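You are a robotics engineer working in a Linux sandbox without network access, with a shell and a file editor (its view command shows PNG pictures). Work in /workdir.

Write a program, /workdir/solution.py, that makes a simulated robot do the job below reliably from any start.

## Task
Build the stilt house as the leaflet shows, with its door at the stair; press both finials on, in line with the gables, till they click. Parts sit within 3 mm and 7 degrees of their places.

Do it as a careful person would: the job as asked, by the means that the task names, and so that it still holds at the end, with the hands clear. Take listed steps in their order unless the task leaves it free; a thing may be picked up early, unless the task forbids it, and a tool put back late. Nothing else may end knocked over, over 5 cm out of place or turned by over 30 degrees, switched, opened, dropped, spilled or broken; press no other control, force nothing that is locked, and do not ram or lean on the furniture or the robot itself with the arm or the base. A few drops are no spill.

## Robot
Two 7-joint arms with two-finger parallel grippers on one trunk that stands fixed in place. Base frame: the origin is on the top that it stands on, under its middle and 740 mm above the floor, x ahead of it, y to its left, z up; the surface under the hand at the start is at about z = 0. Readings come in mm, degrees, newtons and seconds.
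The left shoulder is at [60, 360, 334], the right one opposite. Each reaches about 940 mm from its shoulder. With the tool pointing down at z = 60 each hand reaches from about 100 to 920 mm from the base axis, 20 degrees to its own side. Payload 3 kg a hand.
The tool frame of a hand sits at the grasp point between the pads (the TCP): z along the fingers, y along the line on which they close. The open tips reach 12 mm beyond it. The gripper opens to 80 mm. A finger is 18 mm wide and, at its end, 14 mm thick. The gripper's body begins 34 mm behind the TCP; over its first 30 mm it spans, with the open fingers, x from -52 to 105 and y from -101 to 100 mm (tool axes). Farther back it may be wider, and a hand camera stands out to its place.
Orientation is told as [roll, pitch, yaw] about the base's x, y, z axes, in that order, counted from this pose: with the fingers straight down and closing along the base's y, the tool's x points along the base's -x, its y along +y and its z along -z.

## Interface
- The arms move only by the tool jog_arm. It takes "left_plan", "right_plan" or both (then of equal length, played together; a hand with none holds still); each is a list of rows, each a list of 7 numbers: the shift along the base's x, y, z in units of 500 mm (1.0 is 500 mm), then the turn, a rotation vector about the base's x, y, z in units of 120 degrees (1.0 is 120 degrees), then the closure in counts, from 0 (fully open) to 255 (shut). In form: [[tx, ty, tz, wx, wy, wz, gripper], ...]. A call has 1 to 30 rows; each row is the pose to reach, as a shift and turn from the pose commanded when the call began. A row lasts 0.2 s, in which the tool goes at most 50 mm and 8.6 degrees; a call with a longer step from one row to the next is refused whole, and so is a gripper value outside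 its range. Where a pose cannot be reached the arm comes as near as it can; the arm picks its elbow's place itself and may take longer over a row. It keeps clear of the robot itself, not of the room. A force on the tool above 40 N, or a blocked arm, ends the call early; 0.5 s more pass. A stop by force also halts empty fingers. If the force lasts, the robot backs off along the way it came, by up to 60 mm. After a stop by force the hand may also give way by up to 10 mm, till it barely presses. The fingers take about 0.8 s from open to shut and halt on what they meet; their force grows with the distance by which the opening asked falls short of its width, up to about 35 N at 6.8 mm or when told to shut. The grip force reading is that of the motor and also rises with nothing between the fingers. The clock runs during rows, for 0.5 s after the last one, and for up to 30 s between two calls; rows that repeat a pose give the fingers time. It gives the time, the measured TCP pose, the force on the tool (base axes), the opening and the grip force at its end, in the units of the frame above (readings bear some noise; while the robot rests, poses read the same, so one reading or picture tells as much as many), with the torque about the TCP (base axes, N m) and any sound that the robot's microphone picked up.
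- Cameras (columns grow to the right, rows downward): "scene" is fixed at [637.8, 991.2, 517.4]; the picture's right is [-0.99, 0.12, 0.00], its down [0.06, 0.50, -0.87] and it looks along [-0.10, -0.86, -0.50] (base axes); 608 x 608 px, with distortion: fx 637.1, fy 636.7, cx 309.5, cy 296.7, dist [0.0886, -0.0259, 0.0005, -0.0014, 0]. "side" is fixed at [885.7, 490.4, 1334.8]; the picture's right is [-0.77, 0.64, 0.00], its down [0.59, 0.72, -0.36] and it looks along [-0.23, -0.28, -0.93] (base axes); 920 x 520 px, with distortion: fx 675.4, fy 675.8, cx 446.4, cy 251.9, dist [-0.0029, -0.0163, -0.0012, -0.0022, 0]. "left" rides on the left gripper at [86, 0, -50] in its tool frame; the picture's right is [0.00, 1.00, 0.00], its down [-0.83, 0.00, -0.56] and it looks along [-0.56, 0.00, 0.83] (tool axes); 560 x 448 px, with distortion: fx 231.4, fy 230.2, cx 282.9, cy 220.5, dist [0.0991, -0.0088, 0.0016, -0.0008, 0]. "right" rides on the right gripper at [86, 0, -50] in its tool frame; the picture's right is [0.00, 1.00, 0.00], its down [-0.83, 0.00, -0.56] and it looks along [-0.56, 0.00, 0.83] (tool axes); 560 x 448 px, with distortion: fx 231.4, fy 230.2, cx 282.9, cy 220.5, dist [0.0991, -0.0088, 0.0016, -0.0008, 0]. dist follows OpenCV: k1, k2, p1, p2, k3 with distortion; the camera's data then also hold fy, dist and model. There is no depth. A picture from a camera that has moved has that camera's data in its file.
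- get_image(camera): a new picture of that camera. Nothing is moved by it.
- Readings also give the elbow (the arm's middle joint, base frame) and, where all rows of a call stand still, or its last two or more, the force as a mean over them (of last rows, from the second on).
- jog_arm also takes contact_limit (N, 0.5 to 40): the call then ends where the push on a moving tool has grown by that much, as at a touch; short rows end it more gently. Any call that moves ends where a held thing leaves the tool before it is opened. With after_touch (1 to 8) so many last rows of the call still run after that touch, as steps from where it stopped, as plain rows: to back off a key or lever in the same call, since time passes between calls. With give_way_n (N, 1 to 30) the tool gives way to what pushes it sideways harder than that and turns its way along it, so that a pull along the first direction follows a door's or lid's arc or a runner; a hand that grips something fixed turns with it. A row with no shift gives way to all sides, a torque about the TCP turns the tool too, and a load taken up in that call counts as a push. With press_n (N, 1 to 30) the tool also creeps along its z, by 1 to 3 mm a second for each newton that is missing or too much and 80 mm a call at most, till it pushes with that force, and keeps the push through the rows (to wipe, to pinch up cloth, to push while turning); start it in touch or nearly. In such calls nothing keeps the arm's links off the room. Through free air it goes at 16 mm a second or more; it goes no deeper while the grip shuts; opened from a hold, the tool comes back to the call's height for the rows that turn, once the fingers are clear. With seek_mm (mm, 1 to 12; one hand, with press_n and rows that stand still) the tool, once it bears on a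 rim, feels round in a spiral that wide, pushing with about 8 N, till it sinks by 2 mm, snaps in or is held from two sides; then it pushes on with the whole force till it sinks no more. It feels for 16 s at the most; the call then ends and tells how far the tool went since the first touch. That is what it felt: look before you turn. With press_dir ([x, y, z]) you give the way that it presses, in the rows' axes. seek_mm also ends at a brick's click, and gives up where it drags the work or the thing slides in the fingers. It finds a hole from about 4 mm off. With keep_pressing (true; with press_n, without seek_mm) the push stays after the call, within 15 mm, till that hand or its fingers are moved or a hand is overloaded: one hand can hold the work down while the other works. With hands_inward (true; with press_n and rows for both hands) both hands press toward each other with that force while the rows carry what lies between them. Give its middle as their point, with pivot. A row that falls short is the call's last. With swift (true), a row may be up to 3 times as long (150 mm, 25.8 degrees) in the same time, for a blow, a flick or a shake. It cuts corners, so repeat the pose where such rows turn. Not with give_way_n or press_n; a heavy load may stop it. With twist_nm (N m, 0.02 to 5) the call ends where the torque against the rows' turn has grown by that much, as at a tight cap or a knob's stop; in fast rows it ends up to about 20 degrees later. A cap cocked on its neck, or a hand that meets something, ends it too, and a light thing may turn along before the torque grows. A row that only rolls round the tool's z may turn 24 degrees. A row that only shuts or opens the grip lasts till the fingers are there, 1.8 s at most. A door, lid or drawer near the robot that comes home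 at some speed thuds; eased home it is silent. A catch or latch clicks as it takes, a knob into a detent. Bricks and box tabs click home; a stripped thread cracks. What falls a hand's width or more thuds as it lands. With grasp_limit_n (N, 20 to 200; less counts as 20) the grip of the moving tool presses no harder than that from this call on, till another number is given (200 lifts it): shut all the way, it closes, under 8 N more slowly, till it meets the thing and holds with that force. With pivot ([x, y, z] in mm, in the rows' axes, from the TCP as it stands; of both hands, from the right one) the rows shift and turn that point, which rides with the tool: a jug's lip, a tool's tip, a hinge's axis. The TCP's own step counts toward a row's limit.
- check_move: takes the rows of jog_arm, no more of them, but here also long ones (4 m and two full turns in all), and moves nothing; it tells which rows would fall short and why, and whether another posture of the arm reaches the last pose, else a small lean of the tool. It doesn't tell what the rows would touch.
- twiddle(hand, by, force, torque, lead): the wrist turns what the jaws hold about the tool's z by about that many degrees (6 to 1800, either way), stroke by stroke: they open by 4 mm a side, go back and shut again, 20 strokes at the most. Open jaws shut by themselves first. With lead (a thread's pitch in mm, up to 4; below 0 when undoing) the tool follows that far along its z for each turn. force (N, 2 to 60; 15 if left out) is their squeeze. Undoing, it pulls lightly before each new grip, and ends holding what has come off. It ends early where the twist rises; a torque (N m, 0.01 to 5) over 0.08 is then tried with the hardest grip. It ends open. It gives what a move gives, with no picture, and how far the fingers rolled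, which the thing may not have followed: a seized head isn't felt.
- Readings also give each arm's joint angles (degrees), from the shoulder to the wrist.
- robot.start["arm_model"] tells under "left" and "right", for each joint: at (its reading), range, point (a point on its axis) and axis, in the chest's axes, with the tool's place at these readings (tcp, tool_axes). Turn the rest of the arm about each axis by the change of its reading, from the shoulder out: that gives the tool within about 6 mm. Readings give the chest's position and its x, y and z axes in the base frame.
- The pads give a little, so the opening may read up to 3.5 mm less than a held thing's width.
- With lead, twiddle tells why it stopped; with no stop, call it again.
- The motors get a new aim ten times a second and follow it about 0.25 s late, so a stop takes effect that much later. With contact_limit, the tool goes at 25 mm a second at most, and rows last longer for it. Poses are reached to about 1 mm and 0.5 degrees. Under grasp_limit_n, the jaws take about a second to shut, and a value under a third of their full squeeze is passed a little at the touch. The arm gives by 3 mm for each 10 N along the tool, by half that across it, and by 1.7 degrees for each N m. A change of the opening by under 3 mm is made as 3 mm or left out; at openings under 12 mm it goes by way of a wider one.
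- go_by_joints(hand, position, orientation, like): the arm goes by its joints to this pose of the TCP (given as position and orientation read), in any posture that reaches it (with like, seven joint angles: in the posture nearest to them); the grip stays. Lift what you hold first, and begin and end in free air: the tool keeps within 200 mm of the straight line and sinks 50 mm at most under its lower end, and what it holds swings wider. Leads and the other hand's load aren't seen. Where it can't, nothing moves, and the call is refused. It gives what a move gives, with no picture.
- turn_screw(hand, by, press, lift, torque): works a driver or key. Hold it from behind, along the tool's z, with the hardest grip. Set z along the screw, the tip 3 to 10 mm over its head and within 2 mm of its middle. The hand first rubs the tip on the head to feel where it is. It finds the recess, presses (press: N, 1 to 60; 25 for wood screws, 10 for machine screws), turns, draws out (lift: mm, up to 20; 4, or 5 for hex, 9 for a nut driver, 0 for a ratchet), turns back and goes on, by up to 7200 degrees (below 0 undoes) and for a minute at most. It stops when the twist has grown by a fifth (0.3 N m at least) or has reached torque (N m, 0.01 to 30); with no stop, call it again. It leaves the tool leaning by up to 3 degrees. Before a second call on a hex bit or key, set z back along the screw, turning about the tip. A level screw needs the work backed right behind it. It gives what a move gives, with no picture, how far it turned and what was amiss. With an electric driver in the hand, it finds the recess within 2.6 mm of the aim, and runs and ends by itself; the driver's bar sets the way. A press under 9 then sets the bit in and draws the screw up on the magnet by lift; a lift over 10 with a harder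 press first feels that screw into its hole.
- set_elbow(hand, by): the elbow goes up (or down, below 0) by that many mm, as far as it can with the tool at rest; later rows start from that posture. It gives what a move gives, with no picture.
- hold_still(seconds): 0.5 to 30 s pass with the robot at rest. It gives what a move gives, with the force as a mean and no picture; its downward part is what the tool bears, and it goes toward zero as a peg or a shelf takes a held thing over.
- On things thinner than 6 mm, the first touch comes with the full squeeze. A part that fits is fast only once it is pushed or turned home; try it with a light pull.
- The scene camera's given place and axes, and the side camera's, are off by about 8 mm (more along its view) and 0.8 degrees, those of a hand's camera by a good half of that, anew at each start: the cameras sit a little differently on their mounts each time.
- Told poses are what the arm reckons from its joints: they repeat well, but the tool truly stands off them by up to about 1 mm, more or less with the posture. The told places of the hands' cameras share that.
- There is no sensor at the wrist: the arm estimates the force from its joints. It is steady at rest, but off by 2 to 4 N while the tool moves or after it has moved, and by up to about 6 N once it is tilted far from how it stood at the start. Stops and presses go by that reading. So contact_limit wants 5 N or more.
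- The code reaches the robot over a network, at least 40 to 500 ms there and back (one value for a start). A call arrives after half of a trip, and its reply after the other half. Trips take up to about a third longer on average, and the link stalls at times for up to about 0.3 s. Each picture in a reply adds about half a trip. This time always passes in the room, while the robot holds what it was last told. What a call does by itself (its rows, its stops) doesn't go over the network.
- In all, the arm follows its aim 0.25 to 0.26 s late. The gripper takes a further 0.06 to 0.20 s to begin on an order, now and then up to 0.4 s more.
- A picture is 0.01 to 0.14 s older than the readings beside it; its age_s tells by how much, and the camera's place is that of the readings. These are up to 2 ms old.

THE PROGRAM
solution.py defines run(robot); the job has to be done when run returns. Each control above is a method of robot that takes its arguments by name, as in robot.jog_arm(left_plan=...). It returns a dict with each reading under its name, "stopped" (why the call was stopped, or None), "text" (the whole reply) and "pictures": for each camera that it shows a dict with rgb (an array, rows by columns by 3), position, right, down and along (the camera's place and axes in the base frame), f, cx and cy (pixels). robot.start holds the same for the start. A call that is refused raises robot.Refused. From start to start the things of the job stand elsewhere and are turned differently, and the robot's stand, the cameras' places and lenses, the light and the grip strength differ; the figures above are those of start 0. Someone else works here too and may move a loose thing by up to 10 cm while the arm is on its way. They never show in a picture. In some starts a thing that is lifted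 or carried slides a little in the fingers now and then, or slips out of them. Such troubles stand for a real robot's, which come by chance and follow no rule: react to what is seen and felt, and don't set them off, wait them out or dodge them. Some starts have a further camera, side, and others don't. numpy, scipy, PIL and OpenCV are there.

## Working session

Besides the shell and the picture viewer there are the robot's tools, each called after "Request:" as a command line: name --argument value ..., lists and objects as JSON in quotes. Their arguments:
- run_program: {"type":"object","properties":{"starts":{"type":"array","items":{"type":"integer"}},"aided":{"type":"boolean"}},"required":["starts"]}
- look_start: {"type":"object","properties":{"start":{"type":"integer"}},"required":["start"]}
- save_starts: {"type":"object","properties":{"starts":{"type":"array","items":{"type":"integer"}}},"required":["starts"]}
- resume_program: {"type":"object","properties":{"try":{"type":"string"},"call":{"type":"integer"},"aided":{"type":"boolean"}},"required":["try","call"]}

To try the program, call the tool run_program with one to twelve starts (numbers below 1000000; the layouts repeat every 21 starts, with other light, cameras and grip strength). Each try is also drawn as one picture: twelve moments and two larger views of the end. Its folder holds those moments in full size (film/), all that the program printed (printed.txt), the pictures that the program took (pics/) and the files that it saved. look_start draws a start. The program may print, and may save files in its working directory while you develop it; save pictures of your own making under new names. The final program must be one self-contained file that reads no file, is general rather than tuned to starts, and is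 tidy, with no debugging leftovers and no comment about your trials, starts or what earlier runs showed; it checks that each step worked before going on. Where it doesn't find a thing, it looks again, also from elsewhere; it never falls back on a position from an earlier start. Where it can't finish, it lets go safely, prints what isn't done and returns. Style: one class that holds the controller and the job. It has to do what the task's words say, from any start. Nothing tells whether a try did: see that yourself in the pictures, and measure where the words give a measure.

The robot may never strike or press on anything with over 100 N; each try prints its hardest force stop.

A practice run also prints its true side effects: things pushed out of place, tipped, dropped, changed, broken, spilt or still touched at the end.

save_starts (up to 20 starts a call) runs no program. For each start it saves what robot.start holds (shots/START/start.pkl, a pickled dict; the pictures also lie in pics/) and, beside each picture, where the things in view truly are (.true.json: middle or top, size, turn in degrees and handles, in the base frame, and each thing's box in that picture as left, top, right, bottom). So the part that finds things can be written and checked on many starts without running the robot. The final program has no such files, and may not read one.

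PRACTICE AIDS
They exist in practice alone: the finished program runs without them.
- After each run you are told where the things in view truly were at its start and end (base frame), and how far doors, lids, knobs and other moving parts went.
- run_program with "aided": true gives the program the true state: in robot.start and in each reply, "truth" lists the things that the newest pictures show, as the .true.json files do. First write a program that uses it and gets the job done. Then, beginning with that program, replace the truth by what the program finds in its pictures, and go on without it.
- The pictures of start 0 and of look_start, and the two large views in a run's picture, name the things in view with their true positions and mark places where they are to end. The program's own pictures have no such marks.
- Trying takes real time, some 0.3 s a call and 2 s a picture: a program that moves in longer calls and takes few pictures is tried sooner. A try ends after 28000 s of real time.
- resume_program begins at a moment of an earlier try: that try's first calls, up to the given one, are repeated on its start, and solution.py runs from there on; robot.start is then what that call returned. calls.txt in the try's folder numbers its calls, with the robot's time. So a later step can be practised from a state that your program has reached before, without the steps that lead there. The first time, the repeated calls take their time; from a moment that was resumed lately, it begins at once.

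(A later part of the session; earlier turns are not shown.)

```bash
cd /workdir && python dev/calls.py 020_start11 291 314 | grep -v img; python dev/sn.py 020_start11:300 020_start11:303 020_start11:308 020_start11:314
```

```text
292 jog_ l 1  t448 [635.2 389.8  82.7] [ -0.  20. 180.] F [-0.4 -1.4  0.6] w51.9 g0  
293 jog_ l 5 {'contact_limit': 9} t451 [634.9 390.3  42.1] [  0.  20. 180.] F [ 0.6 -0.4  0.6] w51.9 g0  
294 jog_ l 1  t452 [634.8 390.3  42.1] [  0.  20. 180.] F [ 0.5 -0.4  0.6] w31.6 g28  
295 jog_ l 6  t454 [634.6 390.4  82.8] [  0.  20. 180.] F [-0.7  0.1 -0.4] w31.6 g28  
296 jog_ l 6  t456 [635.  390.1 240.4] [  0.  20. 180.] F [ 1.1 -0.4  0.1] w31.5 g28  
297 go_b l 0  t457 [635.2 389.7 240.3] [  0.  20. 180.] F [ 0.5 -0.3  0. ] w31.5 g28  
298 jog_ l 17  t461 [480.1  32.8 175.6] [  0.  20. -86.] F [ 1.7 -1.2  0. ] w31.5 g28  
301 jog_ l 8  t465 [481.7  25.3  67.4] [ -1.  14. -86.] F [ 1.4  0.2 -1.5] w31.5 g28  
304 jog_ l 1  t467 [481.9  26.   65.2] [  0.  14. -86.] F [ 1.  -0.2  3.1] w31.5 g28  
305 jog_ l 7 {'contact_limit': 8} t468 [482.1  26.3  64.8] [  0.  14. -86.] F [ 1.1 -0.6 -1.1] w31.5 g28 stopped in row 4 (left hand): the force on the tool changed by as much 
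306 jog_ l 1  t469 [481.   27.6  68.3] [ -1.  14. -86.] F [ 0.9 -0.8 -0.2] w31.5 g28  
309 jog_ l 4  t471 [483.5  19.3  80.6] [ -0.   4. -87.] F [ 1.5 -0.9 -0.9] w31.5 g28  
310 jog_ l 6 {'contact_limit': 8} t473 [482.8  18.5  72.6] [ -1.   4. -87.] F [ 1.5 -0.2 -0.9] w31.5 g28  
311 jog_ l 1  t474 [482.8  18.5  72.6] [ -1.   4. -87.] F [ 1.5 -0.1 -0.4] w48.4 g0  
312 jog_ l 10  t477 [482.3  18.9 193.2] [ -1.   4. -87.] F [0.3 0.1 0.3] w48.4 g0  
```

View /workdir/v/a.png

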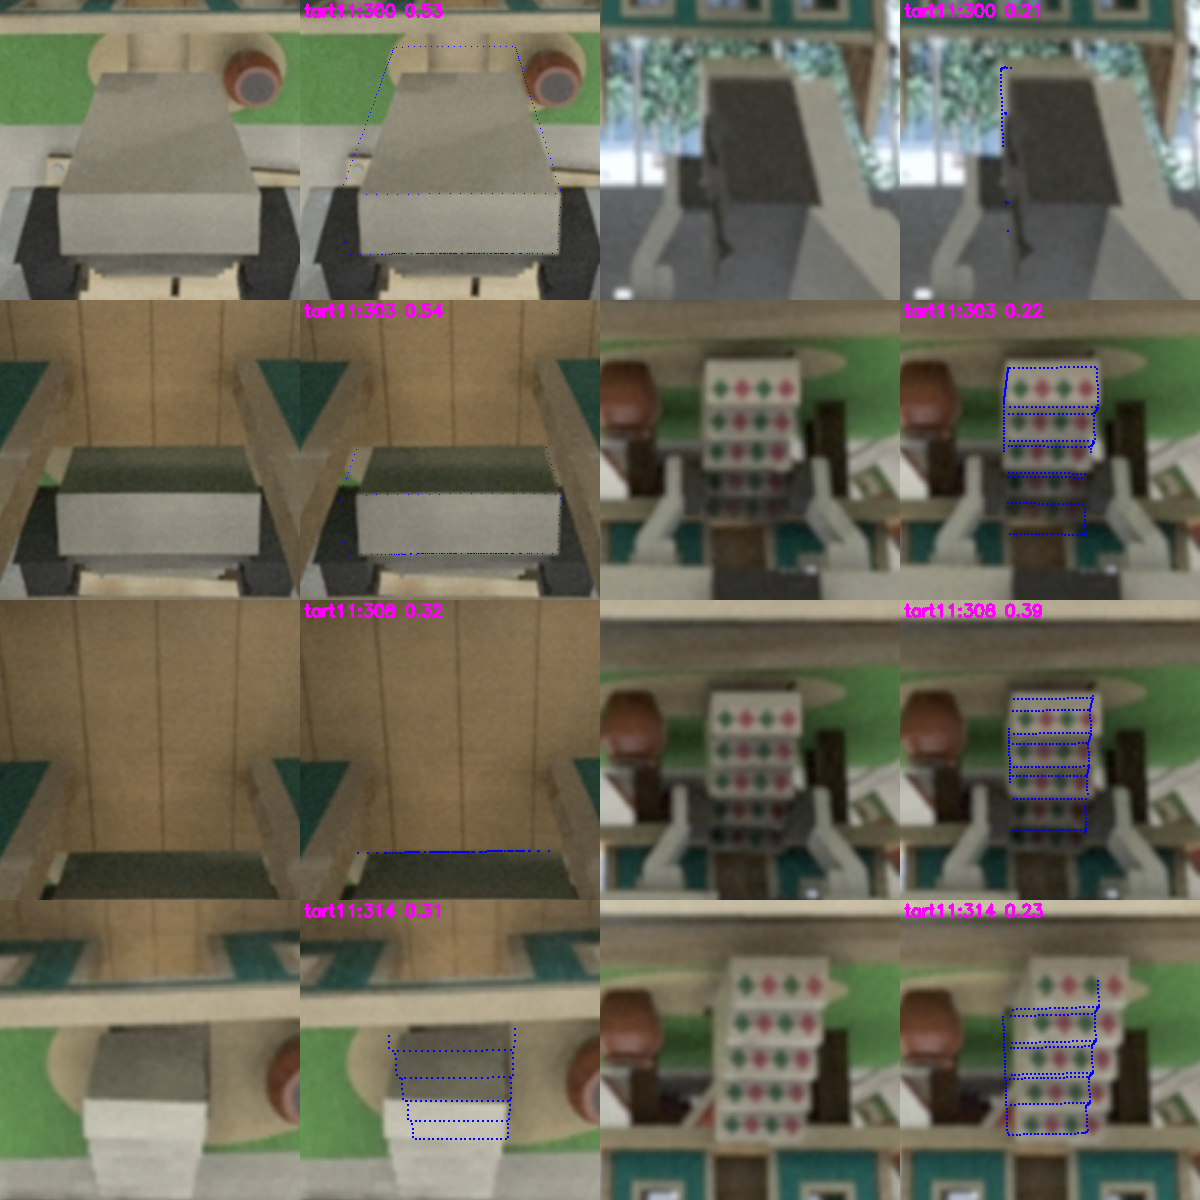

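```bash
cd /workdir && cat dev/off.py | head -60; sed -n 176,232p src/p2_shapes*; sed -n 1,112p src/p2_shapes*
```

```text
"""offline harness"""
import sys,glob,pickle,time,numpy as np,cv2
sys.path.insert(0,'/workdir/dev')
from mos import mosaic
from types import SimpleNamespace as NS
from numpy.linalg import inv,norm
np.set_printoptions(precision=2,suppress=True,linewidth=200)
def build():
    src=''.join(open(f).read() for f in sorted(glob.glob(__import__('os').environ.get('SRC','/workdir/src')+'/p*.py')))
    open('/tmp/sol_off.py','w').write(src)
    g={'__name__':'sol'}; exec(compile(src,'/tmp/sol_off.py','exec'),g); return g['StiltHouseBuilder']
B=build()
KIND={'garden board':'board','house floor':'floor','tiled stair':'stair','model jar':'jar','house roof':'roof','crossed finial':'finial'}
def true_thing(b,t):
    k=KIND.get(t['name'],t['name']); c=np.array(t['centre'],float); T=b.spun(t['yaw'])
    if k=='finial': T=T@b.pose(turn=(0,90,0))
    if k=='leaflet': T=T@b.spun(-90)
    sh=b.shapes[k]; T[:3,3]=c-T[:3,:3]@sh.middle
    if k in('board','floor','stair','jar','roof','leaflet'): T[2,3]=0
    return b.make_thing(k,T)
def setarms(b,l):
    for h,a in b.arms.items():
        for k,v in l['arms'][h].items(): setattr(a,k,v)
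        a.tool=b.moved(a.told,a.bias)
def survey(f):
    d=pickle.load(open(f,'rb')); b=B(NS(start=d['start'])); V=[]; th={}
    for l in d['log']:
        setarms(b,l); v=b.make_view(b.arms[l['hand']],l['pic']); v.tag=l['tag']; V.append(v)
        for t in l['truth']: th[(t['name'],tuple(t['centre']))]=t
    return b,V,[true_thing(b,t) for t in th.values()],list(th.values())
SURV=sorted(glob.glob('/workdir/runs/00[78]*/survey.pkl'))
def draw(b,v,things,scale=1,crop=None,size=300,pad=15,dots=True):
    P=[b.visible_edges(v,t,list(things)+b.without(b.things,things))[1] for t in things]; uv=np.vstack(P+[np.zeros((0,2))])
    if crop is not None and len(crop):
        q=np.vstack([b.project(v,b.carry(inv(b.camera(v))@t.pose,t.shape.corners)) for t in crop]).clip(0,560)
        c=(q.min(0)+q.max(0))/2; s=size/((q.max(0)-q.min(0)).max()+2*pad); M=np.array([[s,0,size/2-s*c[0]],[0,s,size/2-s*c[1]]]); sz=(size,size)
    else: M=np.array([[scale,0,0],[0,scale,0.]]); sz=(int(560*scale),int(448*scale))
    im=cv2.warpAffine(v.image,M,sz,flags=cv2.INTER_CUBIC).clip(0,255); im=(255*(im/255)**0.8).astype(np.uint8)
    if dots:
        for u in uv@M[:,:2].T+M[:,2]:
            x,y=int(round(u[0])),int(round(u[1]))
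            if 0<=x<sz[0] and 0<=y<sz[1]: im[y:y+1+(M[0,0]>2),x:x+1+(M[0,0]>2)]=(0,0,255)
    return im
def cal_survey(f):
    b,V,T,raw=survey(f); e=pickle.load(open('/workdir/dev/eyes.pkl','rb'))[f]
    for h,a in b.arms.items(): a.eye=e[h]
    return b,V,T
def ortho(b,v,T,xr,yr,s=2,grid=20):
    xs=np.arange(xr[0],xr[1],1/s); ys=np.arange(yr[1],yr[0],-1/s); X,Y=np.meshgrid(xs,ys)
    uv=b.project(v,b.carry(inv(b.camera(v))@T,np.stack([X,Y,0*X],-1))).astype(np.float32)
    im=cv2.remap(v.image,uv,None,cv2.INTER_CUBIC).clip(0,255).astype(np.uint8)
    if grid:
        for x in range(int(np.ceil(xr[0]/grid)*grid),xr[1],grid):
            for y in range(int(np.ceil(yr[0]/grid)*grid),yr[1],grid):
                cv2.circle(im,(int((x-xr[0])*s),int((yr[1]-y)*s)),1 if (x%100 or y%100) else 3,(0,0,255) if x and y else (255,0,255),-1)
    return im
def err(b,t,T):
    sym={'stilt':4,'floor':2,'roof':2,'gable':2,'window wall':2,'door wall':2,'finial':2,'jar':36}.get(t.kind,1); best=None
    for o in T:
        if o.kind==t.kind:

    def jar_shape(self):
        profiles = ([(9.6, 0), (9.6, 5)], [(9.6, 5), (14.5, 16), (14.5, 23.5), (9.1, 30)],
                    [(9.1, 30), (10.6, 33)])
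        return self.make_shape([self.turned(profile) for profile in profiles],
                               lambda _, normal: "clay" if abs(normal[2]) < 0.9 else "any",
                               self.on_top([self.oval(0, 0, 8)], 33), colour="clay", symmetry=24,
                               pinches=[((0, 0, 20), (x, y, 0), 29, (0, 5))
                                        for x, y in self.oval(0, 0, 1, 24)[:12]]
                               + [((0, 0, 16.5), (0, 0, 1), 33, (3,))])

    def stair_shape(self):
        heights = 15 + 10.5 * np.arange(5)
        solids = [self.prism(self.rectangle(0, 10.8 * (k - 2), 32, 10.8), 0, height)
                  for k, height in enumerate(heights)]
        return self.make_shape(solids, lambda _, normal: "grey" if normal[1] > -0.5 else "any",
                               colour="grey", pinches=[((0, y, z), (1, 0, 0), 32, (0, 6))
                                                       for y, z in ((8, 36), (0, 28), (16, 46))]
                               + [((0, 0, 10), (0, 1, 0), 54, (10, 16)), ((0, 21.6, 28.5), (0, 0, 1), 57, (0, 10))])

    def roof_shape(self):
        solids = [self.prism([(-8, 60.8), (8, 60.8), (8, 82), (-8, 82)], -71, 71, 0)]
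        for side in (-1, 1):
            slope = [(59.1 * side, 0), (53.9 * side, 0), (0, 64.1), (0, 70.3)]
            solids += [self.prism(slope, -71, 71, 0),
                       self.turned([(3, 82), (3, 88), (1.8, 90)], 57 * side)]

        def paint(point, normal):
            return "red" if point[2] < 82.1 and normal[2] > -0.1 else "any"

        return self.make_shape(solids, paint, step=2.5, colour="red", symmetry=2,
                               pinches=[((x, 0, 76), (0, 1, 0), 16, (0, 4)) for x in (0, -20, 20)]
                               + [((x, 48 * side, 10), (0, 0.766 * side, 0.643), 4, (0,))
                                  for x in (0, -60, 60) for side in (-1, 1)])

    def finial_shape(self):
        solids = [self.prism(self.rectangle(0, 0, 16, 16), 0, 12)]
        for side in (-1, 1):
            along = np.array([side * np.sin(np.radians(35.5)), np.cos(np.radians(35.5))])
            across = np.array([along[1], -along[0]])
            arm = [(0, 17.6) + along * a + across * b for a in (-8.5, 18.85) for b in (-2.25, 2.25)]
            solids.append(self.prism(arm, -2, 2, 0))
        slanting = [(np.array([0, 1.5, 16.4]), np.array([0, 0.581, 0.814]), 37.8),
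                    (np.array([0, 0, 6.0]), np.array([0, 0.927, 0.375]), 19.3)]
        socket = (self.on_plane(self.oval(0, 0, 3.15, 12), 0), np.array([0, 0, -1.0]))
        return self.make_shape(solids, lambda *_: "yellow", [socket], step=1, colour="yellow",
                               symmetry=2, pinches=[((0, 0, z), axis, 16, (3, 6, 9, 12))
                                                    for z in (9, 11) for axis in np.eye(3)[:2]]
                               + [((0, 0, 17.1), (0, 0, 1), 34.3, (6, 9, 12))]
                               + [(point * (1, side, 1), axis * (1, side, 1), width, (7, 10), self.FAIR_COST)
                                  for point, axis, width in slanting for side in (-1, 1)])

    def leaflet_shape(self):
        solids = [self.prism([(-96, 0), (96, 0), (-55, 264), (-60, 264)], -210, 210, 1)]
        face = self.pose((96, 0, 0), (0, -29.8, 0)) @ self.pose(turn=(69.3, 69.3, 69.3))
        prints = [("red", 127, 56, 24), ("red", -25, 64, 12), ("red", 153, 149, 10),
                  ("green", -150, 228, 16), ("green", -50, 208, 14), ("green", -152, 116, 14),
    # ------------------------------------------------------------------ the parts' shapes

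    def make_shape(self, solids, paint, lines=(), step=1.5, symmetry=1, **facts):
        """Samples the edges and the skin of a union of convex solids.

        paint names the colour at a point with a normal; lines are outlines on the faces,
        each with its face's normal; facts are kept with the shape.
        """
        hulls = [ConvexHull(corners) for corners in solids]
        planes = [np.unique(hull.equations.round(4), axis=0) for hull in hulls]
        edges, skin = [], []
        for index, hull in enumerate(hulls):
            others = planes[:index] + planes[index + 1:]
            edges.append(self.outer_edges(hull, others, step))
            skin.append(self.outer_skin(hull, others, 2 * step))
        for outline, normal in lines:
            ends = np.roll(outline, -1, axis=0) if len(outline) > 2 else outline[1:]
            edges += [self.edge_samples(a, b, normal, normal, step) for a, b in zip(outline, ends)]
        edges, skin = (self.random.permutation(np.vstack(rows)) for rows in (edges, skin))
        colours = np.array([self.COLOURS.index(paint(row[:3], row[3:])) for row in skin])
        painted = np.nonzero(colours)[0]
        ranks = [np.count_nonzero(colours[:k] == colours[k]) for k in painted]
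        spots = painted[np.argsort(ranks, kind="stable")]
        corners = np.vstack(solids)
        low, high = corners.min(axis=0), corners.max(axis=0)
        return Record(planes=planes, edges=edges, skin=skin[spots], colours=colours[spots],
                      corners=corners,
                      cloud=np.float32(np.vstack([corners, edges[:, :3], skin[:, :3]]).T.copy()),
                      step=step,
                      middle=(low + high) / 2, half=(high - low) / 2,
                      radius=norm(high - low) / 2, grasps=None,
                      twins=[self.spun(360 * k / symmetry) for k in range(symmetry)], **facts)

    def edge_samples(self, start, end, normal, other_normal, step):
        """Rows of point, direction and the normals of the two faces that meet there."""
        count = max(1, round(norm(end - start) / step))
        points = start + np.outer((np.arange(count) + 0.5) / count, end - start)
        rest = np.concatenate([self.unit(end - start), normal, other_normal])
        return np.hstack([points, np.tile(rest, (count, 1))])

    def covered(self, solids, points):
        return np.any([self.depth_in(planes, points) > 0 for planes in solids]
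                      + [np.zeros(len(points), bool)], axis=0)

    def outer_edges(self, hull, others, step):
        """A solid's edges, without those that are buried or where a face goes on flat."""
        normals, rows = hull.equations[:, :3], []
        for face, neighbours in enumerate(hull.neighbors):
            for corner, other in enumerate(neighbours):
                if other > face and normals[face] @ normals[other] < 0.9999:
                    start, end = hull.points[np.delete(hull.simplices[face], corner)]
                    rows.append(self.edge_samples(start, end, normals[face], normals[other], step))
        rows = np.vstack(rows)
        points, first, second = rows[:, :3], rows[:, 6:9], rows[:, 9:]
        keep = ~(self.covered(others, points + 0.2 * first)
                 & self.covered(others, points + 0.2 * second))
        for face, other in ((first, second), (second, first)):
            beyond = points + 0.5 * self.unit(other - face * (face * other).sum(1)[:, None])
            keep &= (self.covered(others, beyond + 0.1 * face)
                     | ~self.covered(others, beyond - 0.1 * face))
        return rows[keep]

    def some_faces(self, hull, count):
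        """Faces of a solid, drawn by lot in keeping with their sizes."""
        triangles = hull.points[hull.simplices]
        areas = norm(np.cross(*(triangles[:, k] - triangles[:, 0] for k in (1, 2))), axis=1)
        return self.random.choice(len(areas), count, p=areas / areas.sum())

    def outer_skin(self, hull, others, step):
        """Rows of point and normal, strewn over the free faces of a solid."""
        faces = self.some_faces(hull, int(hull.area / step ** 2))
        shares = self.random.dirichlet((1, 1, 1), len(faces))
        points = np.einsum("nk,nkd->nd", shares, hull.points[hull.simplices[faces]])
        normals = hull.equations[faces, :3]
        return np.hstack([points, normals])[~self.covered(others, points + 0.2 * normals)]

    def make_shapes(self):
        return {"board": self.board_shape(), "stilt": self.stilt_shape(),
                "floor": self.floor_shape(), "window wall": self.wall_shape(door=False),
                "door wall": self.wall_shape(door=True), "gable": self.gable_shape(),
                "jar": self.jar_shape(), "stair": self.stair_shape(), "roof": self.roof_shape(),
                "finial": self.finial_shape(), "leaflet": self.leaflet_shape(),
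                "stilt rack": self.rack_shape(178, 30, 18), "wall rack": self.rack_shape(197, 104, 16)}

    def rack_shape(self, length, width, height):
        solids = [self.prism(self.rectangle(0, 0, length, width), 4, height),
                  self.prism(self.rectangle(0, 0, length + 20, width + 20), 0, 4)]
        return self.make_shape(solids, lambda *_: "pale", step=2)

    def on_top(self, outlines, height, up=1.0):
        return [(self.on_plane(outline, height), np.array([0, 0, up])) for outline in outlines]

    def on_both_faces(self, outlines):
        return [(self.on_plane(outline, 2.5 * side, 1), np.array([0, side, 0.0]))
                for outline in outlines for side in (-1, 1)]

    def board_shape(self):
        holes = [self.rectangle(x, y, 12.4, 12.4) for x in (-44, 44) for y in (2, 44)]
        yard = self.oval(15.3, -60.9, (53.3, 30.5), 48)
        marks = [self.rectangle(0, -53.5, 33, 55), self.oval(47, -62, 10.4, 24)]
        marks += [np.array(pair) for pair in zip(yard, np.roll(yard, -1, axis=0))
                  if abs(pair[0][0] + pair[1][0]) > 36 or pair[0][1] < -60]

        def paint(point, normal):
            if normal[2] < 0.5:
                return "any"
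            in_yard = norm((point[:2] - (15.3, -60.9)) / (53.3, 30.5)) < 1
            return "pale" if in_yard else "green"

        return self.make_shape([self.prism(self.rounded(190, 190, 11.6), 0, 18)], paint,
                               self.on_top(holes + marks, 18), step=3, colour="green")
```

```bash
cd /workdir && cat > dev/loadset.py <<'E'
"""collects all in-hand measurements of recorded tries"""
from rp import *
out=[]
for run in sorted(glob.glob('/workdir/runs/0*')):
    if int(run.split('/')[-1][:3])<int(sys.argv[1]) or not glob.glob(run+'/replay.pkl'): continue
    run,R,SN=records(run); seen=set()
    for k,sn in enumerate(SN):
        st=sn[2]
        if sn[1]=='pre search_about' and st['call'] not in seen and any(isinstance(a['load'],int) and a['load']==st['subjects'][0] for a in st['arms'].values()):
            seen.add(st['call']); last=[s for s in SN[k:k+30] if s[2]['call']==st['call']][-1]
            pics={d['call']:R[d['call']] for d in st['views']}
            out.append(dict(run=run.split('/')[-1],call=st['call'],sn=sn,pics=pics,kind=st['things'][st['subjects'][0]]['kind'],final=last[2]['things'][st['subjects'][0]]['pose']))
    print(run[-12:],len(out),end='; ')
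pickle.dump(out,open('/tmp/loadset.pkl','wb'))
E
python dev/loadset.py 16; ls -la /tmp/loadset.pkl
cat > /tmp/t1.py <<'E'
import sys; sys.path.insert(0,'/workdir/dev')
from rp import *
L=pickle.load(open('/tmp/loadset.pkl','rb'))
S0=pickle.load(open('/workdir/shots/0/start.pkl','rb'))
def load(e):
    R={0:(0,0,S0),**e['pics']}
    b,V,T=snap(R,e['sn']); 
    for v in V: v.play=0.15 if v is V[0] else 1.0
    return b,V,T[0]
ims=[];lab=[]
for e in L:
    if e['kind']=='stair' and e['run'] in('020_start11','020_start18'):
        b,V,t=load(e); arm=b.holder(t); p=t.pose; m0=[round(b.merit(t,[v]),2) for v in V]
        slack = b.spread((1.5, 0.5, 1.5), (0.7, 2, 0.7), arm.tool)
        b.fit([b.changed(v,play=0) for v in V],[([t],slack)])
        print(e['run'],e['call'],m0,[round(b.merit(t,[v]),2) for v in V],round(b.merit(t,V),2),b.difference(inv(arm.tool)@p,inv(arm.tool)@t.pose))
        if e['call'] in(300,303,281,404,441,340):
            for v in V: ims.append(draw(b,v,[t],crop=[t]));lab.append(f"{e['run'][-2:]} {e['call']}")
mosaic(ims,'/workdir/v/a.png',cols=4,labels=lab)
E
python /tmp/t1.py
```

```text
s/016_start0 0; s/016_start2 0; /017_start11 8; s/017_start3 28; s/018_start1 28; /018_start10 28; /018_start18 28; s/018_start3 28; /019_start10 28; /019_start13 28; /020_start10 59; /020_start11 86; /020_start13 116; /020_start14 146; /020_start18 188; /020_start19 206; /020_start20 238; s/020_start6 274; -rw-r--r-- 1 agent agent 192020745 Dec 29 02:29 /tmp/loadset.pkl
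020_start11 281 [np.float64(0.55)] [np.float64(0.6)] 0.6 (array([-0.12,  0.14, -0.07]), array([ 0.09, -0.27,  0.05]))
020_start11 300 [np.float64(0.21), np.float64(0.23)] [np.float64(0.33), np.float64(0.23)] 0.34 (array([0.79, 0.16, 0.21]), array([0.12, 0.3 , 0.15]))
020_start11 303 [np.float64(0.44), np.float64(0.19)] [np.float64(0.56), np.float64(0.21)] 0.41 (array([-0.81, -0.18,  0.23]), array([-0.04, -0.12,  0.05]))
020_start11 308 [np.float64(0.12), np.float64(0.19)] [np.float64(0.63), np.float64(0.21)] 0.45 (array([-2.39, -0.01, -0.07]), array([ 0.07, -0.39,  0.66]))
020_start11 340 [np.float64(0.21), np.float64(0.19)] [np.float64(0.28), np.float64(0.18)] 0.28 (array([ 0.42,  0.21, -0.01]), array([0.31, 0.45, 0.55]))
020_start11 343 [np.float64(0.11), np.float64(0.14)] [np.float64(0.12), np.float64(0.13)] 0.1 (array([ 0.14, -0.1 ,  0.04]), array([-0.07,  0.04,  0.09]))
020_start18 289 [np.float64(0.25), np.float64(0.12)] [np.float64(0.79), np.float64(0.09)] 0.78 (array([ 0.94, -0.61,  0.06]), array([ 0.05,  0.26, -0.1 ]))
020_start18 292 [np.float64(0.0), np.float64(0.39)] [np.float64(0.0), np.float64(0.4)] 0.4 (array([-1.18, -0.33,  0.54]), array([-0.24, -0.26,  0.17]))
020_start18 297 [np.float64(0.0), np.float64(0.38)] [np.float64(0.0), np.float64(0.38)] 0.38 (array([-0.96, -0.04,  0.29]), array([-0.04, -0.39,  0.1 ]))
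020_start18 303 [np.float64(0.0), np.float64(0.33)] [np.float64(0.0), np.float64(0.3)] 0.3 (array([-0.47, -0.32, -0.04]), array([-0.2 ,  0.34,  0.04]))
020_start18 309 [np.float64(0.0), np.float64(0.34)] [np.float64(0.0), np.float64(0.36)] 0.36 (array([-0.17, -0.21,  0.3 ]), array([-0.1 , -1.62, -0.21]))
020_start18 404 [np.float64(0.21), np.float64(0.47)] [np.float64(0.43), np.float64(0.4)] 0.44 (array([-0.37, -0.14,  0.13]), array([0.27, 0.66, 0.07]))
020_start18 408 [np.float64(0.53)] [np.float64(0.73)] 0.73 (array([ 0.19,  0.67, -0.03]), array([-0.06,  0.03, -0.05]))
020_start18 427 [np.float64(0.44), np.float64(0.33)] [np.float64(0.69), np.float64(0.4)] 0.65 (array([ 0.44,  0.43, -0.16]), array([-0.02,  0.07,  0.36]))
020_start18 430 [np.float64(0.0), np.float64(0.35)] [np.float64(0.0), np.float64(0.37)] 0.37 (array([-1.67, -0.15, -0.57]), array([ 0.08,  1.41, -0.06]))
020_start18 435 [np.float64(0.0), np.float64(0.39)] [np.float64(0.0), np.float64(0.37)] 0.37 (array([-1.  ,  0.23, -0.32]), array([ 0.15, -0.09,  0.16]))
020_start18 441 [np.float64(0.0), np.float64(0.24)] [np.float64(0.0), np.float64(0.31)] 0.31 (array([-0.29,  0.29,  0.11]), array([0.11, 1.65, 0.14]))
```

View /workdir/v/a.png

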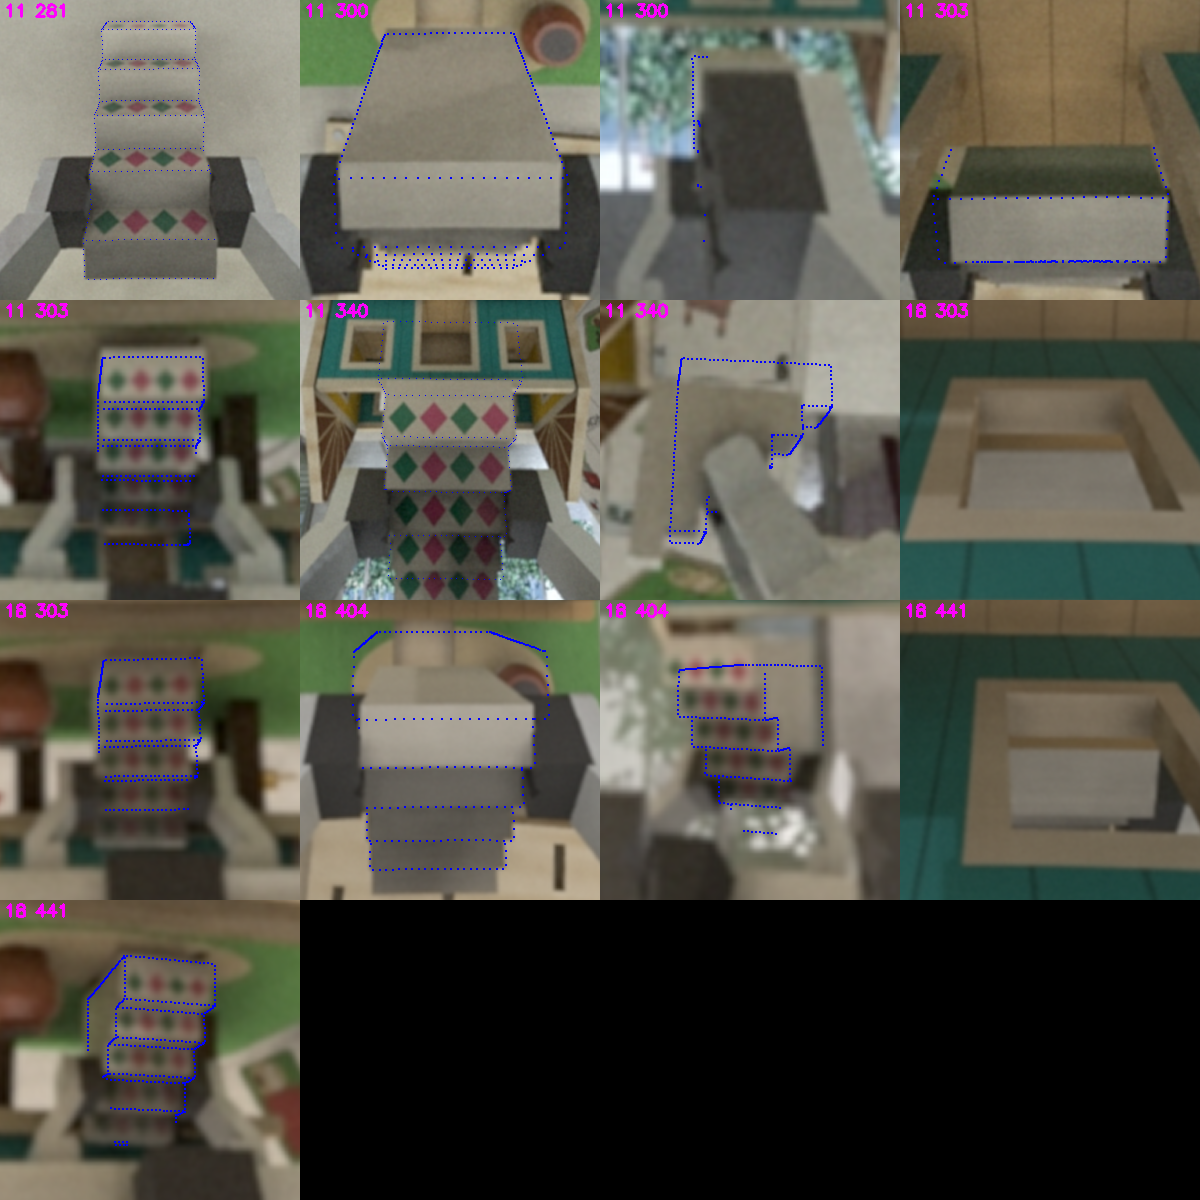

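```bash
cd /workdir && grep -A42 -m1 "== roof" runs/020_start6/log.txt | grep -v "stopped=stopped in" | cut -c1-330; echo .....; grep -A22 -m1 "== stair" runs/020_start18/log.txt | grep -v "stopped=stopped in" | cut -c1-330; echo ....;  grep -A44 -m1 "== jar" runs/020_start20/log.txt | grep -v "stopped=stopped in" | cut -c1-200
```

```text
== roof 11 @call 306 t=557
 plan left c0 w16 lean 0/0 open 36/32
 [312] confirm m0.80 [-0.2 -0.2  0. ] [-0. -0. -0.]
 [319] load m0.70/0.72 [ 0.2  0.7 -0.2] [-0.  -0.  -0.2] base [0.  0.2 0.3] [-0.  -0.   0.1] vis [364, 226]
 [322] load m0.66/0.69 [-0.1 -0.1 -0.1] [ 0. -0.  0.] base [-0.  -0.1  0.1] [-0.   0.   0.1] vis [364, 324]
 lower 9.4 F [3.  1.3 0.4] off [-0.4 -0.4  9.4]
 [327] load m0.60/0.73 [ 2.2 -0.3 -0.1] [0.1 1.6 0.1] base [-0.1 -0.2 -0.1] [ 0.  -0.   0.1] vis [437, 354]
 press 6 F [1.3 0.4 2.4] [-3.1 -0.1 -3.1] 16.0 False
  SEEK [-3.1 -0.1 -3.1] clock: 616.8 | left_position: [587.0, 56.2, 188.7] | left_orientation: [0.1, -1.3, 12.3] | left_wrist_force: [1.3, 0.4, 2.4] | left_mean force: [0.79, 1.11, 3.17] | left_torque: [-0.07, 0.4, 0.24] | left_gripper_width: 16.0 | left_grip_force: 42.7 | left_joint angles: [20.5, 
 lower 7.5 F [1.3 0.4 2.4] off [-2.6 -0.6  7.5]
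 [333] load m0.66/0.75 [ 4.8  0.2 -0.2] [-0.1  3.5 -0.1] base [0.  0.1 0.1] [-0. -0. -0.] vis [452, 361]
 press 6 F [1.6 1.6 3.5] [-0.9 -0.5 -3.1] 16.0 False
  SEEK [-0.9 -0.5 -3.1] clock: 640.6 | left_position: [590.2, 56.2, 188.4] | left_orientation: [0.2, -4.7, 12.3] | left_wrist_force: [1.6, 1.6, 3.5] | left_mean force: [1.36, 0.59, 4.48] | left_torque: [-0.3, 0.35, -0.02] | left_gripper_width: 16.0 | left_grip_force: 41.9 | left_joint angles: [21.9,
 lower 6.9 F [1.6 1.6 3.5] off [-0.  -0.4  6.9]
 [339] load m0.63/0.69 [ 5.5 -0.1 -0.6] [ 0.1  3.9 -0. ] base [0.2 0.3 0.2] [-0.  0.  0.] vis [445, 363]
 press 6 F [0.7 2.6 3. ] [-1.8 -1.5 -2.3] 16.0 False
  SEEK [-1.8 -1.5 -2.3] clock: 664.6 | left_position: [589.5, 55.3, 188.4] | left_orientation: [0.4, -8.6, 13.1] | left_wrist_force: [0.7, 2.6, 3.0] | left_mean force: [1.32, -0.02, 3.97] | left_torque: [-0.13, 0.35, 0.09] | left_gripper_width: 16.0 | left_grip_force: 42.1 | left_joint angles: [24.0
 lower 6.5 F [0.7 2.6 3. ] off [-1.3 -1.7  6.5]
Trying again: the roof does not go in.
== roof 11 @call 344 t=668
 [350] load m0.65/0.67 [ 7.4 -0.3 -1.9] [0.1 3.6 0.1] base [ 0.2 -0.3  0.2] [-0.   0.  -0.1] vis [451, 227]
 [353] load m0.64/0.65 [0.2 0.4 0.1] [-0.1  0.1 -0.1] base [-0.1 -0.1  0.1] [-0. -0.  0.] vis [442, 323]
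 lower 10.2 F [ 0.7 -0.4 -2.7] off [-0.5 -0.4 10.2]
 [358] load m0.56/0.64 [-1.9  0.   0.5] [-0.  -1.2  0.1] base [-0.1 -0.1  0.1] [-0. -0. -0.] vis [445, 364]
 press 6 F [1.5 2.  2.5] [ 1.6 -2.9 -8.9] 16.0 False
  SEEK [ 1.6 -2.9 -8.9] clock: 712.2 | left_position: [589.6, 53.8, 181.9] | left_orientation: [-0.2, -10.9, -167.7] | left_wrist_force: [1.5, 2.0, 2.5] | left_mean force: [1.69, -0.03, 3.74] | left_torque: [0.14, -0.11, 0.35] | left_gripper_width: 16.0 | left_grip_force: 42.3 | left_joint angles: [
 lower 0.2 F [1.5 2.  2.5] off [ 2.8 -2.3  0.3]
 [365] seat m0.67 [-0.6 -0.7  0.1] [-0.   0.3 -0.4]
== finial 12 @call 365 t=717
 plan left c93 w16 lean 40/50 open 36/32
 [369] confirm m0.81 [ 0.2 -0.7  0. ] [-0.   0.  -0.3]
 [379] MISS board by lose m0.17 at [582.9  79.4   8.6] 
Trying again: the board is not where it was.
  [384] best place board m0.83 views 1 [580.5  79.9   8.6] [0.0, -0.0, 1.0]
  [386] best place board m0.78 views 2 [580.6  79.8   8.8] [0.0, -0.0, 1.0]
  check wind 0.00/0 door 0.00/0 gabl 0.00/0 gabl 0.26/85 stil 0.00/0 stil 0.00/0 stil 0.00/0 stil 0.00/0 roof 0.32/526 floo 0.46/301 jar 0.46/236 stai 0.60/347
 [386] MISS roof by check_things m0.83 at [585.5  56.7 151.8] 
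.....
== stair 10 @call 274 t=402
 plan left c86 w32 lean 20/20 open 52/38
 [279] confirm m0.60 [-0.7 -0.   0.8] [ 0.  -0.  -0.3]
 [289] load m0.78/0.79 [ 0.7 -0.5  0. ] [ 0.1  0.3 -0.1] base [0.2 0.1 0.1] [-0.   0.1 -0.2] vis [226, 6]
 [292] load m0.40/0.43 [-1.5 -0.3 -0.4] [-0.3 -0.5  0.3] base [-0.1 -0.  -0. ] [-0.  0. -0.] vis [0, 118]
 lower 5.5 F [1.9 0.1 0.7] off [ 1.  -0.3  5.5]
 [297] load m0.38/0.43 [-0.8 -0.1 -0.1] [ 0.1 -0.5  0.1] base [-0.3 -0.  -0. ] [-0.  -0.  -0.1] vis [0, 116]
 press 6 F [-1.8 -4.9  8.8] [-8.5  4.2 -0.7] 31.5 False
  SEEK [-8.5  4.2 -0.7] clock: 455.5 | left_position: [481.8, 22.9, 59.2] | left_orientation: [-0.1, 20.7, -87.8] | left_wrist_force: [-1.8, -4.9, 8.8] | left_mean force: [0.29, -0.55, 6.32] | left_torque: [0.21, 0.08, 0.0] | left_gripper_width: 31.5 | left_grip_force: 35.0 | left_joint angles: [43.
 lower 4.8 F [-1.8 -4.9  8.8] off [-7.9  3.3  4.8]
 [303] load m0.44/0.47 [15.  -0.5  5.6] [ 0.3  7.4 -0.2] base [-0.3  0.1 -0. ] [-0. -0.  0.] vis [0, 104]
 press 6 F [ 0.1  0.4 -0.2] [-3.8 -1.6 -4.3] 31.5 False
  SEEK [-3.8 -1.6 -4.3] clock: 471.4 | left_position: [486.6, 6.9, 57.1] | left_orientation: [0.4, 12.9, -85.6] | left_wrist_force: [0.1, 0.4, -0.2] | left_mean force: [1.78, 0.37, 5.51] | left_torque: [0.0, 0.29, -0.04] | left_gripper_width: 31.5 | left_grip_force: 35.2 | left_joint angles: [40.3, 
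 lower 2.0 F [ 0.1  0.4 -0.2] off [-3.8 -2.4  1.9]
 [309] load m0.36/0.39 [-0.7 -0.  -0.1] [ 0.1 -1.4  0.1] base [-0.3  0.  -0. ] [-0.  -0.   0.1] vis [0, 114]
 press 6 F [ 5.9 -3.   6.4] [-6.5  1.6 -4.4] 31.5 False
  SEEK [-6.5  1.6 -4.4] clock: 492.6 | left_position: [483.6, 9.5, 56.6] | left_orientation: [0.1, 14.1, -85.6] | left_wrist_force: [5.9, -3.0, 6.4] | left_mean force: [0.39, 0.91, 5.19] | left_torque: [-0.04, 0.08, 0.0] | left_gripper_width: 31.5 | left_grip_force: 34.8 | left_joint angles: [40.0, 
 lower 1.7 F [ 5.9 -3.   6.4] off [-6.5  0.8  1.6]
....
== jar 9 @call 240 t=366
 plan left c35 w29 lean 20/20 open 49/45
 [247] confirm m0.61 [ 1.  -0.2  0.1] [-0.  0. -0.]
   [253] go_by_joints stopped=stopped (left hand): the held thing left the tool; the commanded pose is now the measured one heard: thud
 [253] MISS jar by lose m0.61 at [384.1 471.4 162.7] held
Trying again: the jar has left the fingers.
   find level=True 0.36 (array([445., 488.,  16.]), [-0.0, 0.0, 1.0])
   find level=False 0.59 (array([445., 487.,  16.]), [0.01, 0.04, -1.0])
  [264] best place jar m0.59 views 3 [445.3 487.5  16.2] [0.01, 0.04, -1.0]
   find level=True 0.57 (array([445., 488.,  16.]), [0.01, 0.04, -1.0])
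   find level=False 0.58 (array([445., 488.,  16.]), [0.0, 0.02, -1.0])
  [270] best place jar m0.59 views 5 [445.3 487.6  15.9] [0.0, 0.02, -1.0]
  check roof 0.47/1542 fini 0.63/496
== jar 9 @call 270 t=420
 plan left c1 w29 lean 1/1 open 45/45
 [273] confirm m0.50 [ 0.2  0.3 -0.7] [-0. -0. -0.]
 [278] load m0.55/0.57 [ 1.3  0.3 -0.5] [ 0.7 -2.9  0.2] base None vis [156]
 [278] hand over left w29 > w29
Trying again: the hands do not get together.
== jar 9 @call 281 t=444
 [281] hand over left w29 > w29
Trying again: the hands do not get together.
== jar 9 @call 283 t=447
 [283] hand over left w29 > w29
Trying again: the hands do not get together.
== jar 9 @call 285 t=450
 [285] hand over left w29 > w29
Trying again: the hands do not get together.
== jar 9 @call 287 t=453
 [287] hand over left w29 > w29
Trying again: the hands do not get together.
== jar 9 @call 289 t=456
 [289] hand over left w29 > w29
 [298] load m0.50/0.59 [0.4 0.6 2.5] [0.3 0.2 0.2] base None vis [121, 151]
 [305] load m0.43/0.48 [-0.6 -1.2  0.3] [ 2.  -0.7 -0.8] base None vis [198, 97]
 [316] load m0.43/0.46 [ 0.1  0.1 -0.3] [ 0.1 -0.5 -0. ] base [-0.1  0.2 -0.1] [ 0.3 -0.  -0.1] vis [199, 77]
 [319] load m0.40/0.41 [-0.  -0.2  0.2] [ 0.3  0.5 -0.2] base [-0.   0.1 -0. ] [ 0.   0.  -0.1] vis [198, 102]
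 lower -0.0 F [-0.9  1.6  3.5] off [-0.1  0.1 -0. ]
 [325] seat m0.61 [-0.1 -0.1  0.1] [-0.3  0.5  0. ]
== stair 10 @call 325 t=526
 plan left c58 w32 lean 20/20 open 52/38
 [329] confirm m0.49 [ 0.3 -0.4  0.4] [0.  0.  0.1]
 [336] load m0.69/0.77 [ 0.  -0.3 -0.2] [0.1 0.1 0.2] base [-0.8  0.2 -0.3] [-0.1  0.   0.1] vis [230, 124]
 [339] load m0.37/0.37 [0.2 0.4 0.2] [-0.3  0.5 -0.2] base [0.1 0.3 0. ] [-0. -0.  0.] vis [92, 142]
```

```bash
cd /workdir && python dev/calls.py 020_start6 322 327 | grep -v img; cat > /tmp/t2.py <<'E'
import sys; sys.path.insert(0,'/workdir/dev')
from rp import *
run,R,SN=records('020_start6')
ims=[];lab=[]
for call in (319,322,339):
    b,V,T=snap(R,[s for s in SN if s[2]['call']==call and not s[1].startswith('pre')][-1])
    G=b.of_kind('gable')
    v=V[1]; ims+= [draw(b,v,T+G,crop=T+G,size=600,dots=d) for d in (0,1)]; lab+=[str(call),'']
mosaic(ims[2:],'/workdir/v/a.png',cols=2,labels=lab[2:])
E
python /tmp/t2.py; grep -h "lower" runs/0{17,18,19,20}*/log.txt | wc -l; for f in runs/0{16,17,18,19,20}*/log.txt; do awk -v f=$f '/^==/{k=$2} /^ lower/{if(k=="roof")printf "%s ", $2} END{print " "f}' $f; done | grep -v "^ run"
```

```text
323 jog_ l 2  t591 [589.4  56.4 196.8] [-0. -0. 12.] F [ 3.   0.2 -1.7] w16.0 g42  
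324 jog_ l 11 {'contact_limit': 8} t593 [589.6  56.2 191.2] [ 0.  0. 12.] F [3.  1.3 0.4] w16.0 g42 stopped in row 9 (left hand): the force on the tool changed by as much 
325 jog_ l 1  t594 [588.7  57.1 199.7] [ 0. -1. 12.] F [ 2.1  1.7 -3.8] w16.0 g42  
135
0.5  runs/020_start10/log.txt
0.3  runs/020_start13/log.txt
-0.1  runs/020_start14/log.txt
0.5  runs/020_start18/log.txt
0.3  runs/020_start20/log.txt
9.4 7.5 6.9 6.5 10.2 0.2  runs/020_start6/log.txtgrep: runs/017*/log.txt: No such file or directory
awk: fatal: cannot open file `runs/016*/log.txt' for reading: No such file or directory
awk: fatal: cannot open file `runs/017*/log.txt' for reading: No such file or directory
```

View /workdir/v/a.png

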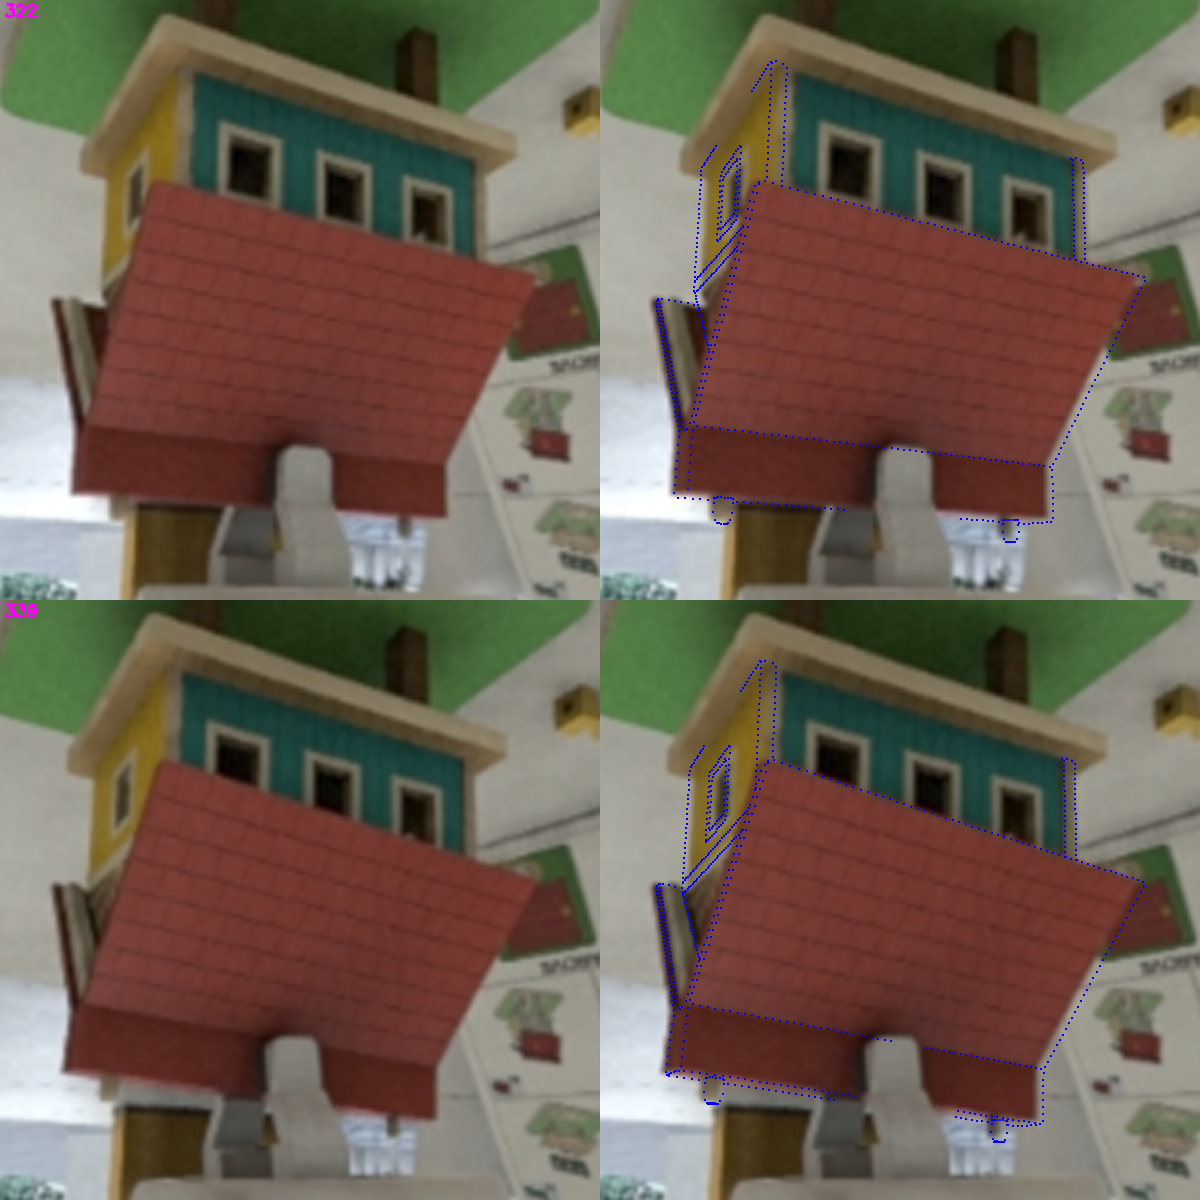

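```bash
cd /workdir && cat > /tmp/t3.py <<'E'
import sys; sys.path.insert(0,'/workdir/dev')
from rp import *
L=pickle.load(open('/tmp/loadset.pkl','rb'))
S0=pickle.load(open('/workdir/shots/0/start.pkl','rb'))
def load(e):
    R={0:(0,0,S0),**e['pics']}
    b,V,T=snap(R,e['sn']); return b,V,T[0]
ims=[];lab=[]
for e in L:
    if e['kind']=='roof':
        b,V,t=load(e); t.pose=e['final']; c=(inv(t.pose)@b.camera(V[1]))[:3,3]
        print(e['run'],e['call'],c.round())
        if c[2]<20 or abs(c[0])>150: ims.append(draw(b,V[1],[t],crop=[t],size=400,dots=0,pad=3));lab.append(f"{e['run'][-2:]} {e['call']}")
mosaic(ims[:9],'/workdir/v/a.png',cols=3,labels=lab[:9])
E
python /tmp/t3.py
```

```text
020_start10 301 [-249.  113.  126.]
020_start10 304 [-248.  117.  189.]
020_start13 314 [-274.   -9.  125.]
020_start13 317 [-273.  -10.  190.]
020_start14 345 [-118. -265.   42.]
020_start14 348 [-115. -267.  106.]
020_start18 462 [-180.  237.   43.]
020_start18 465 [-181.  238.  104.]
020_start20 364 [-262.  -45.  125.]
020_start20 367 [-261.  -49.  187.]
020_start6 319 [ 145. -265.   52.]
020_start6 322 [ 141. -265.  110.]
020_start6 327 [ 140. -267.  116.]
020_start6 333 [ 139. -267.  122.]
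020_start6 339 [ 143. -264.  122.]
020_start6 350 [-135.  268.   41.]
020_start6 353 [-141.  266.  111.]
020_start6 358 [-138.  266.  116.]
```

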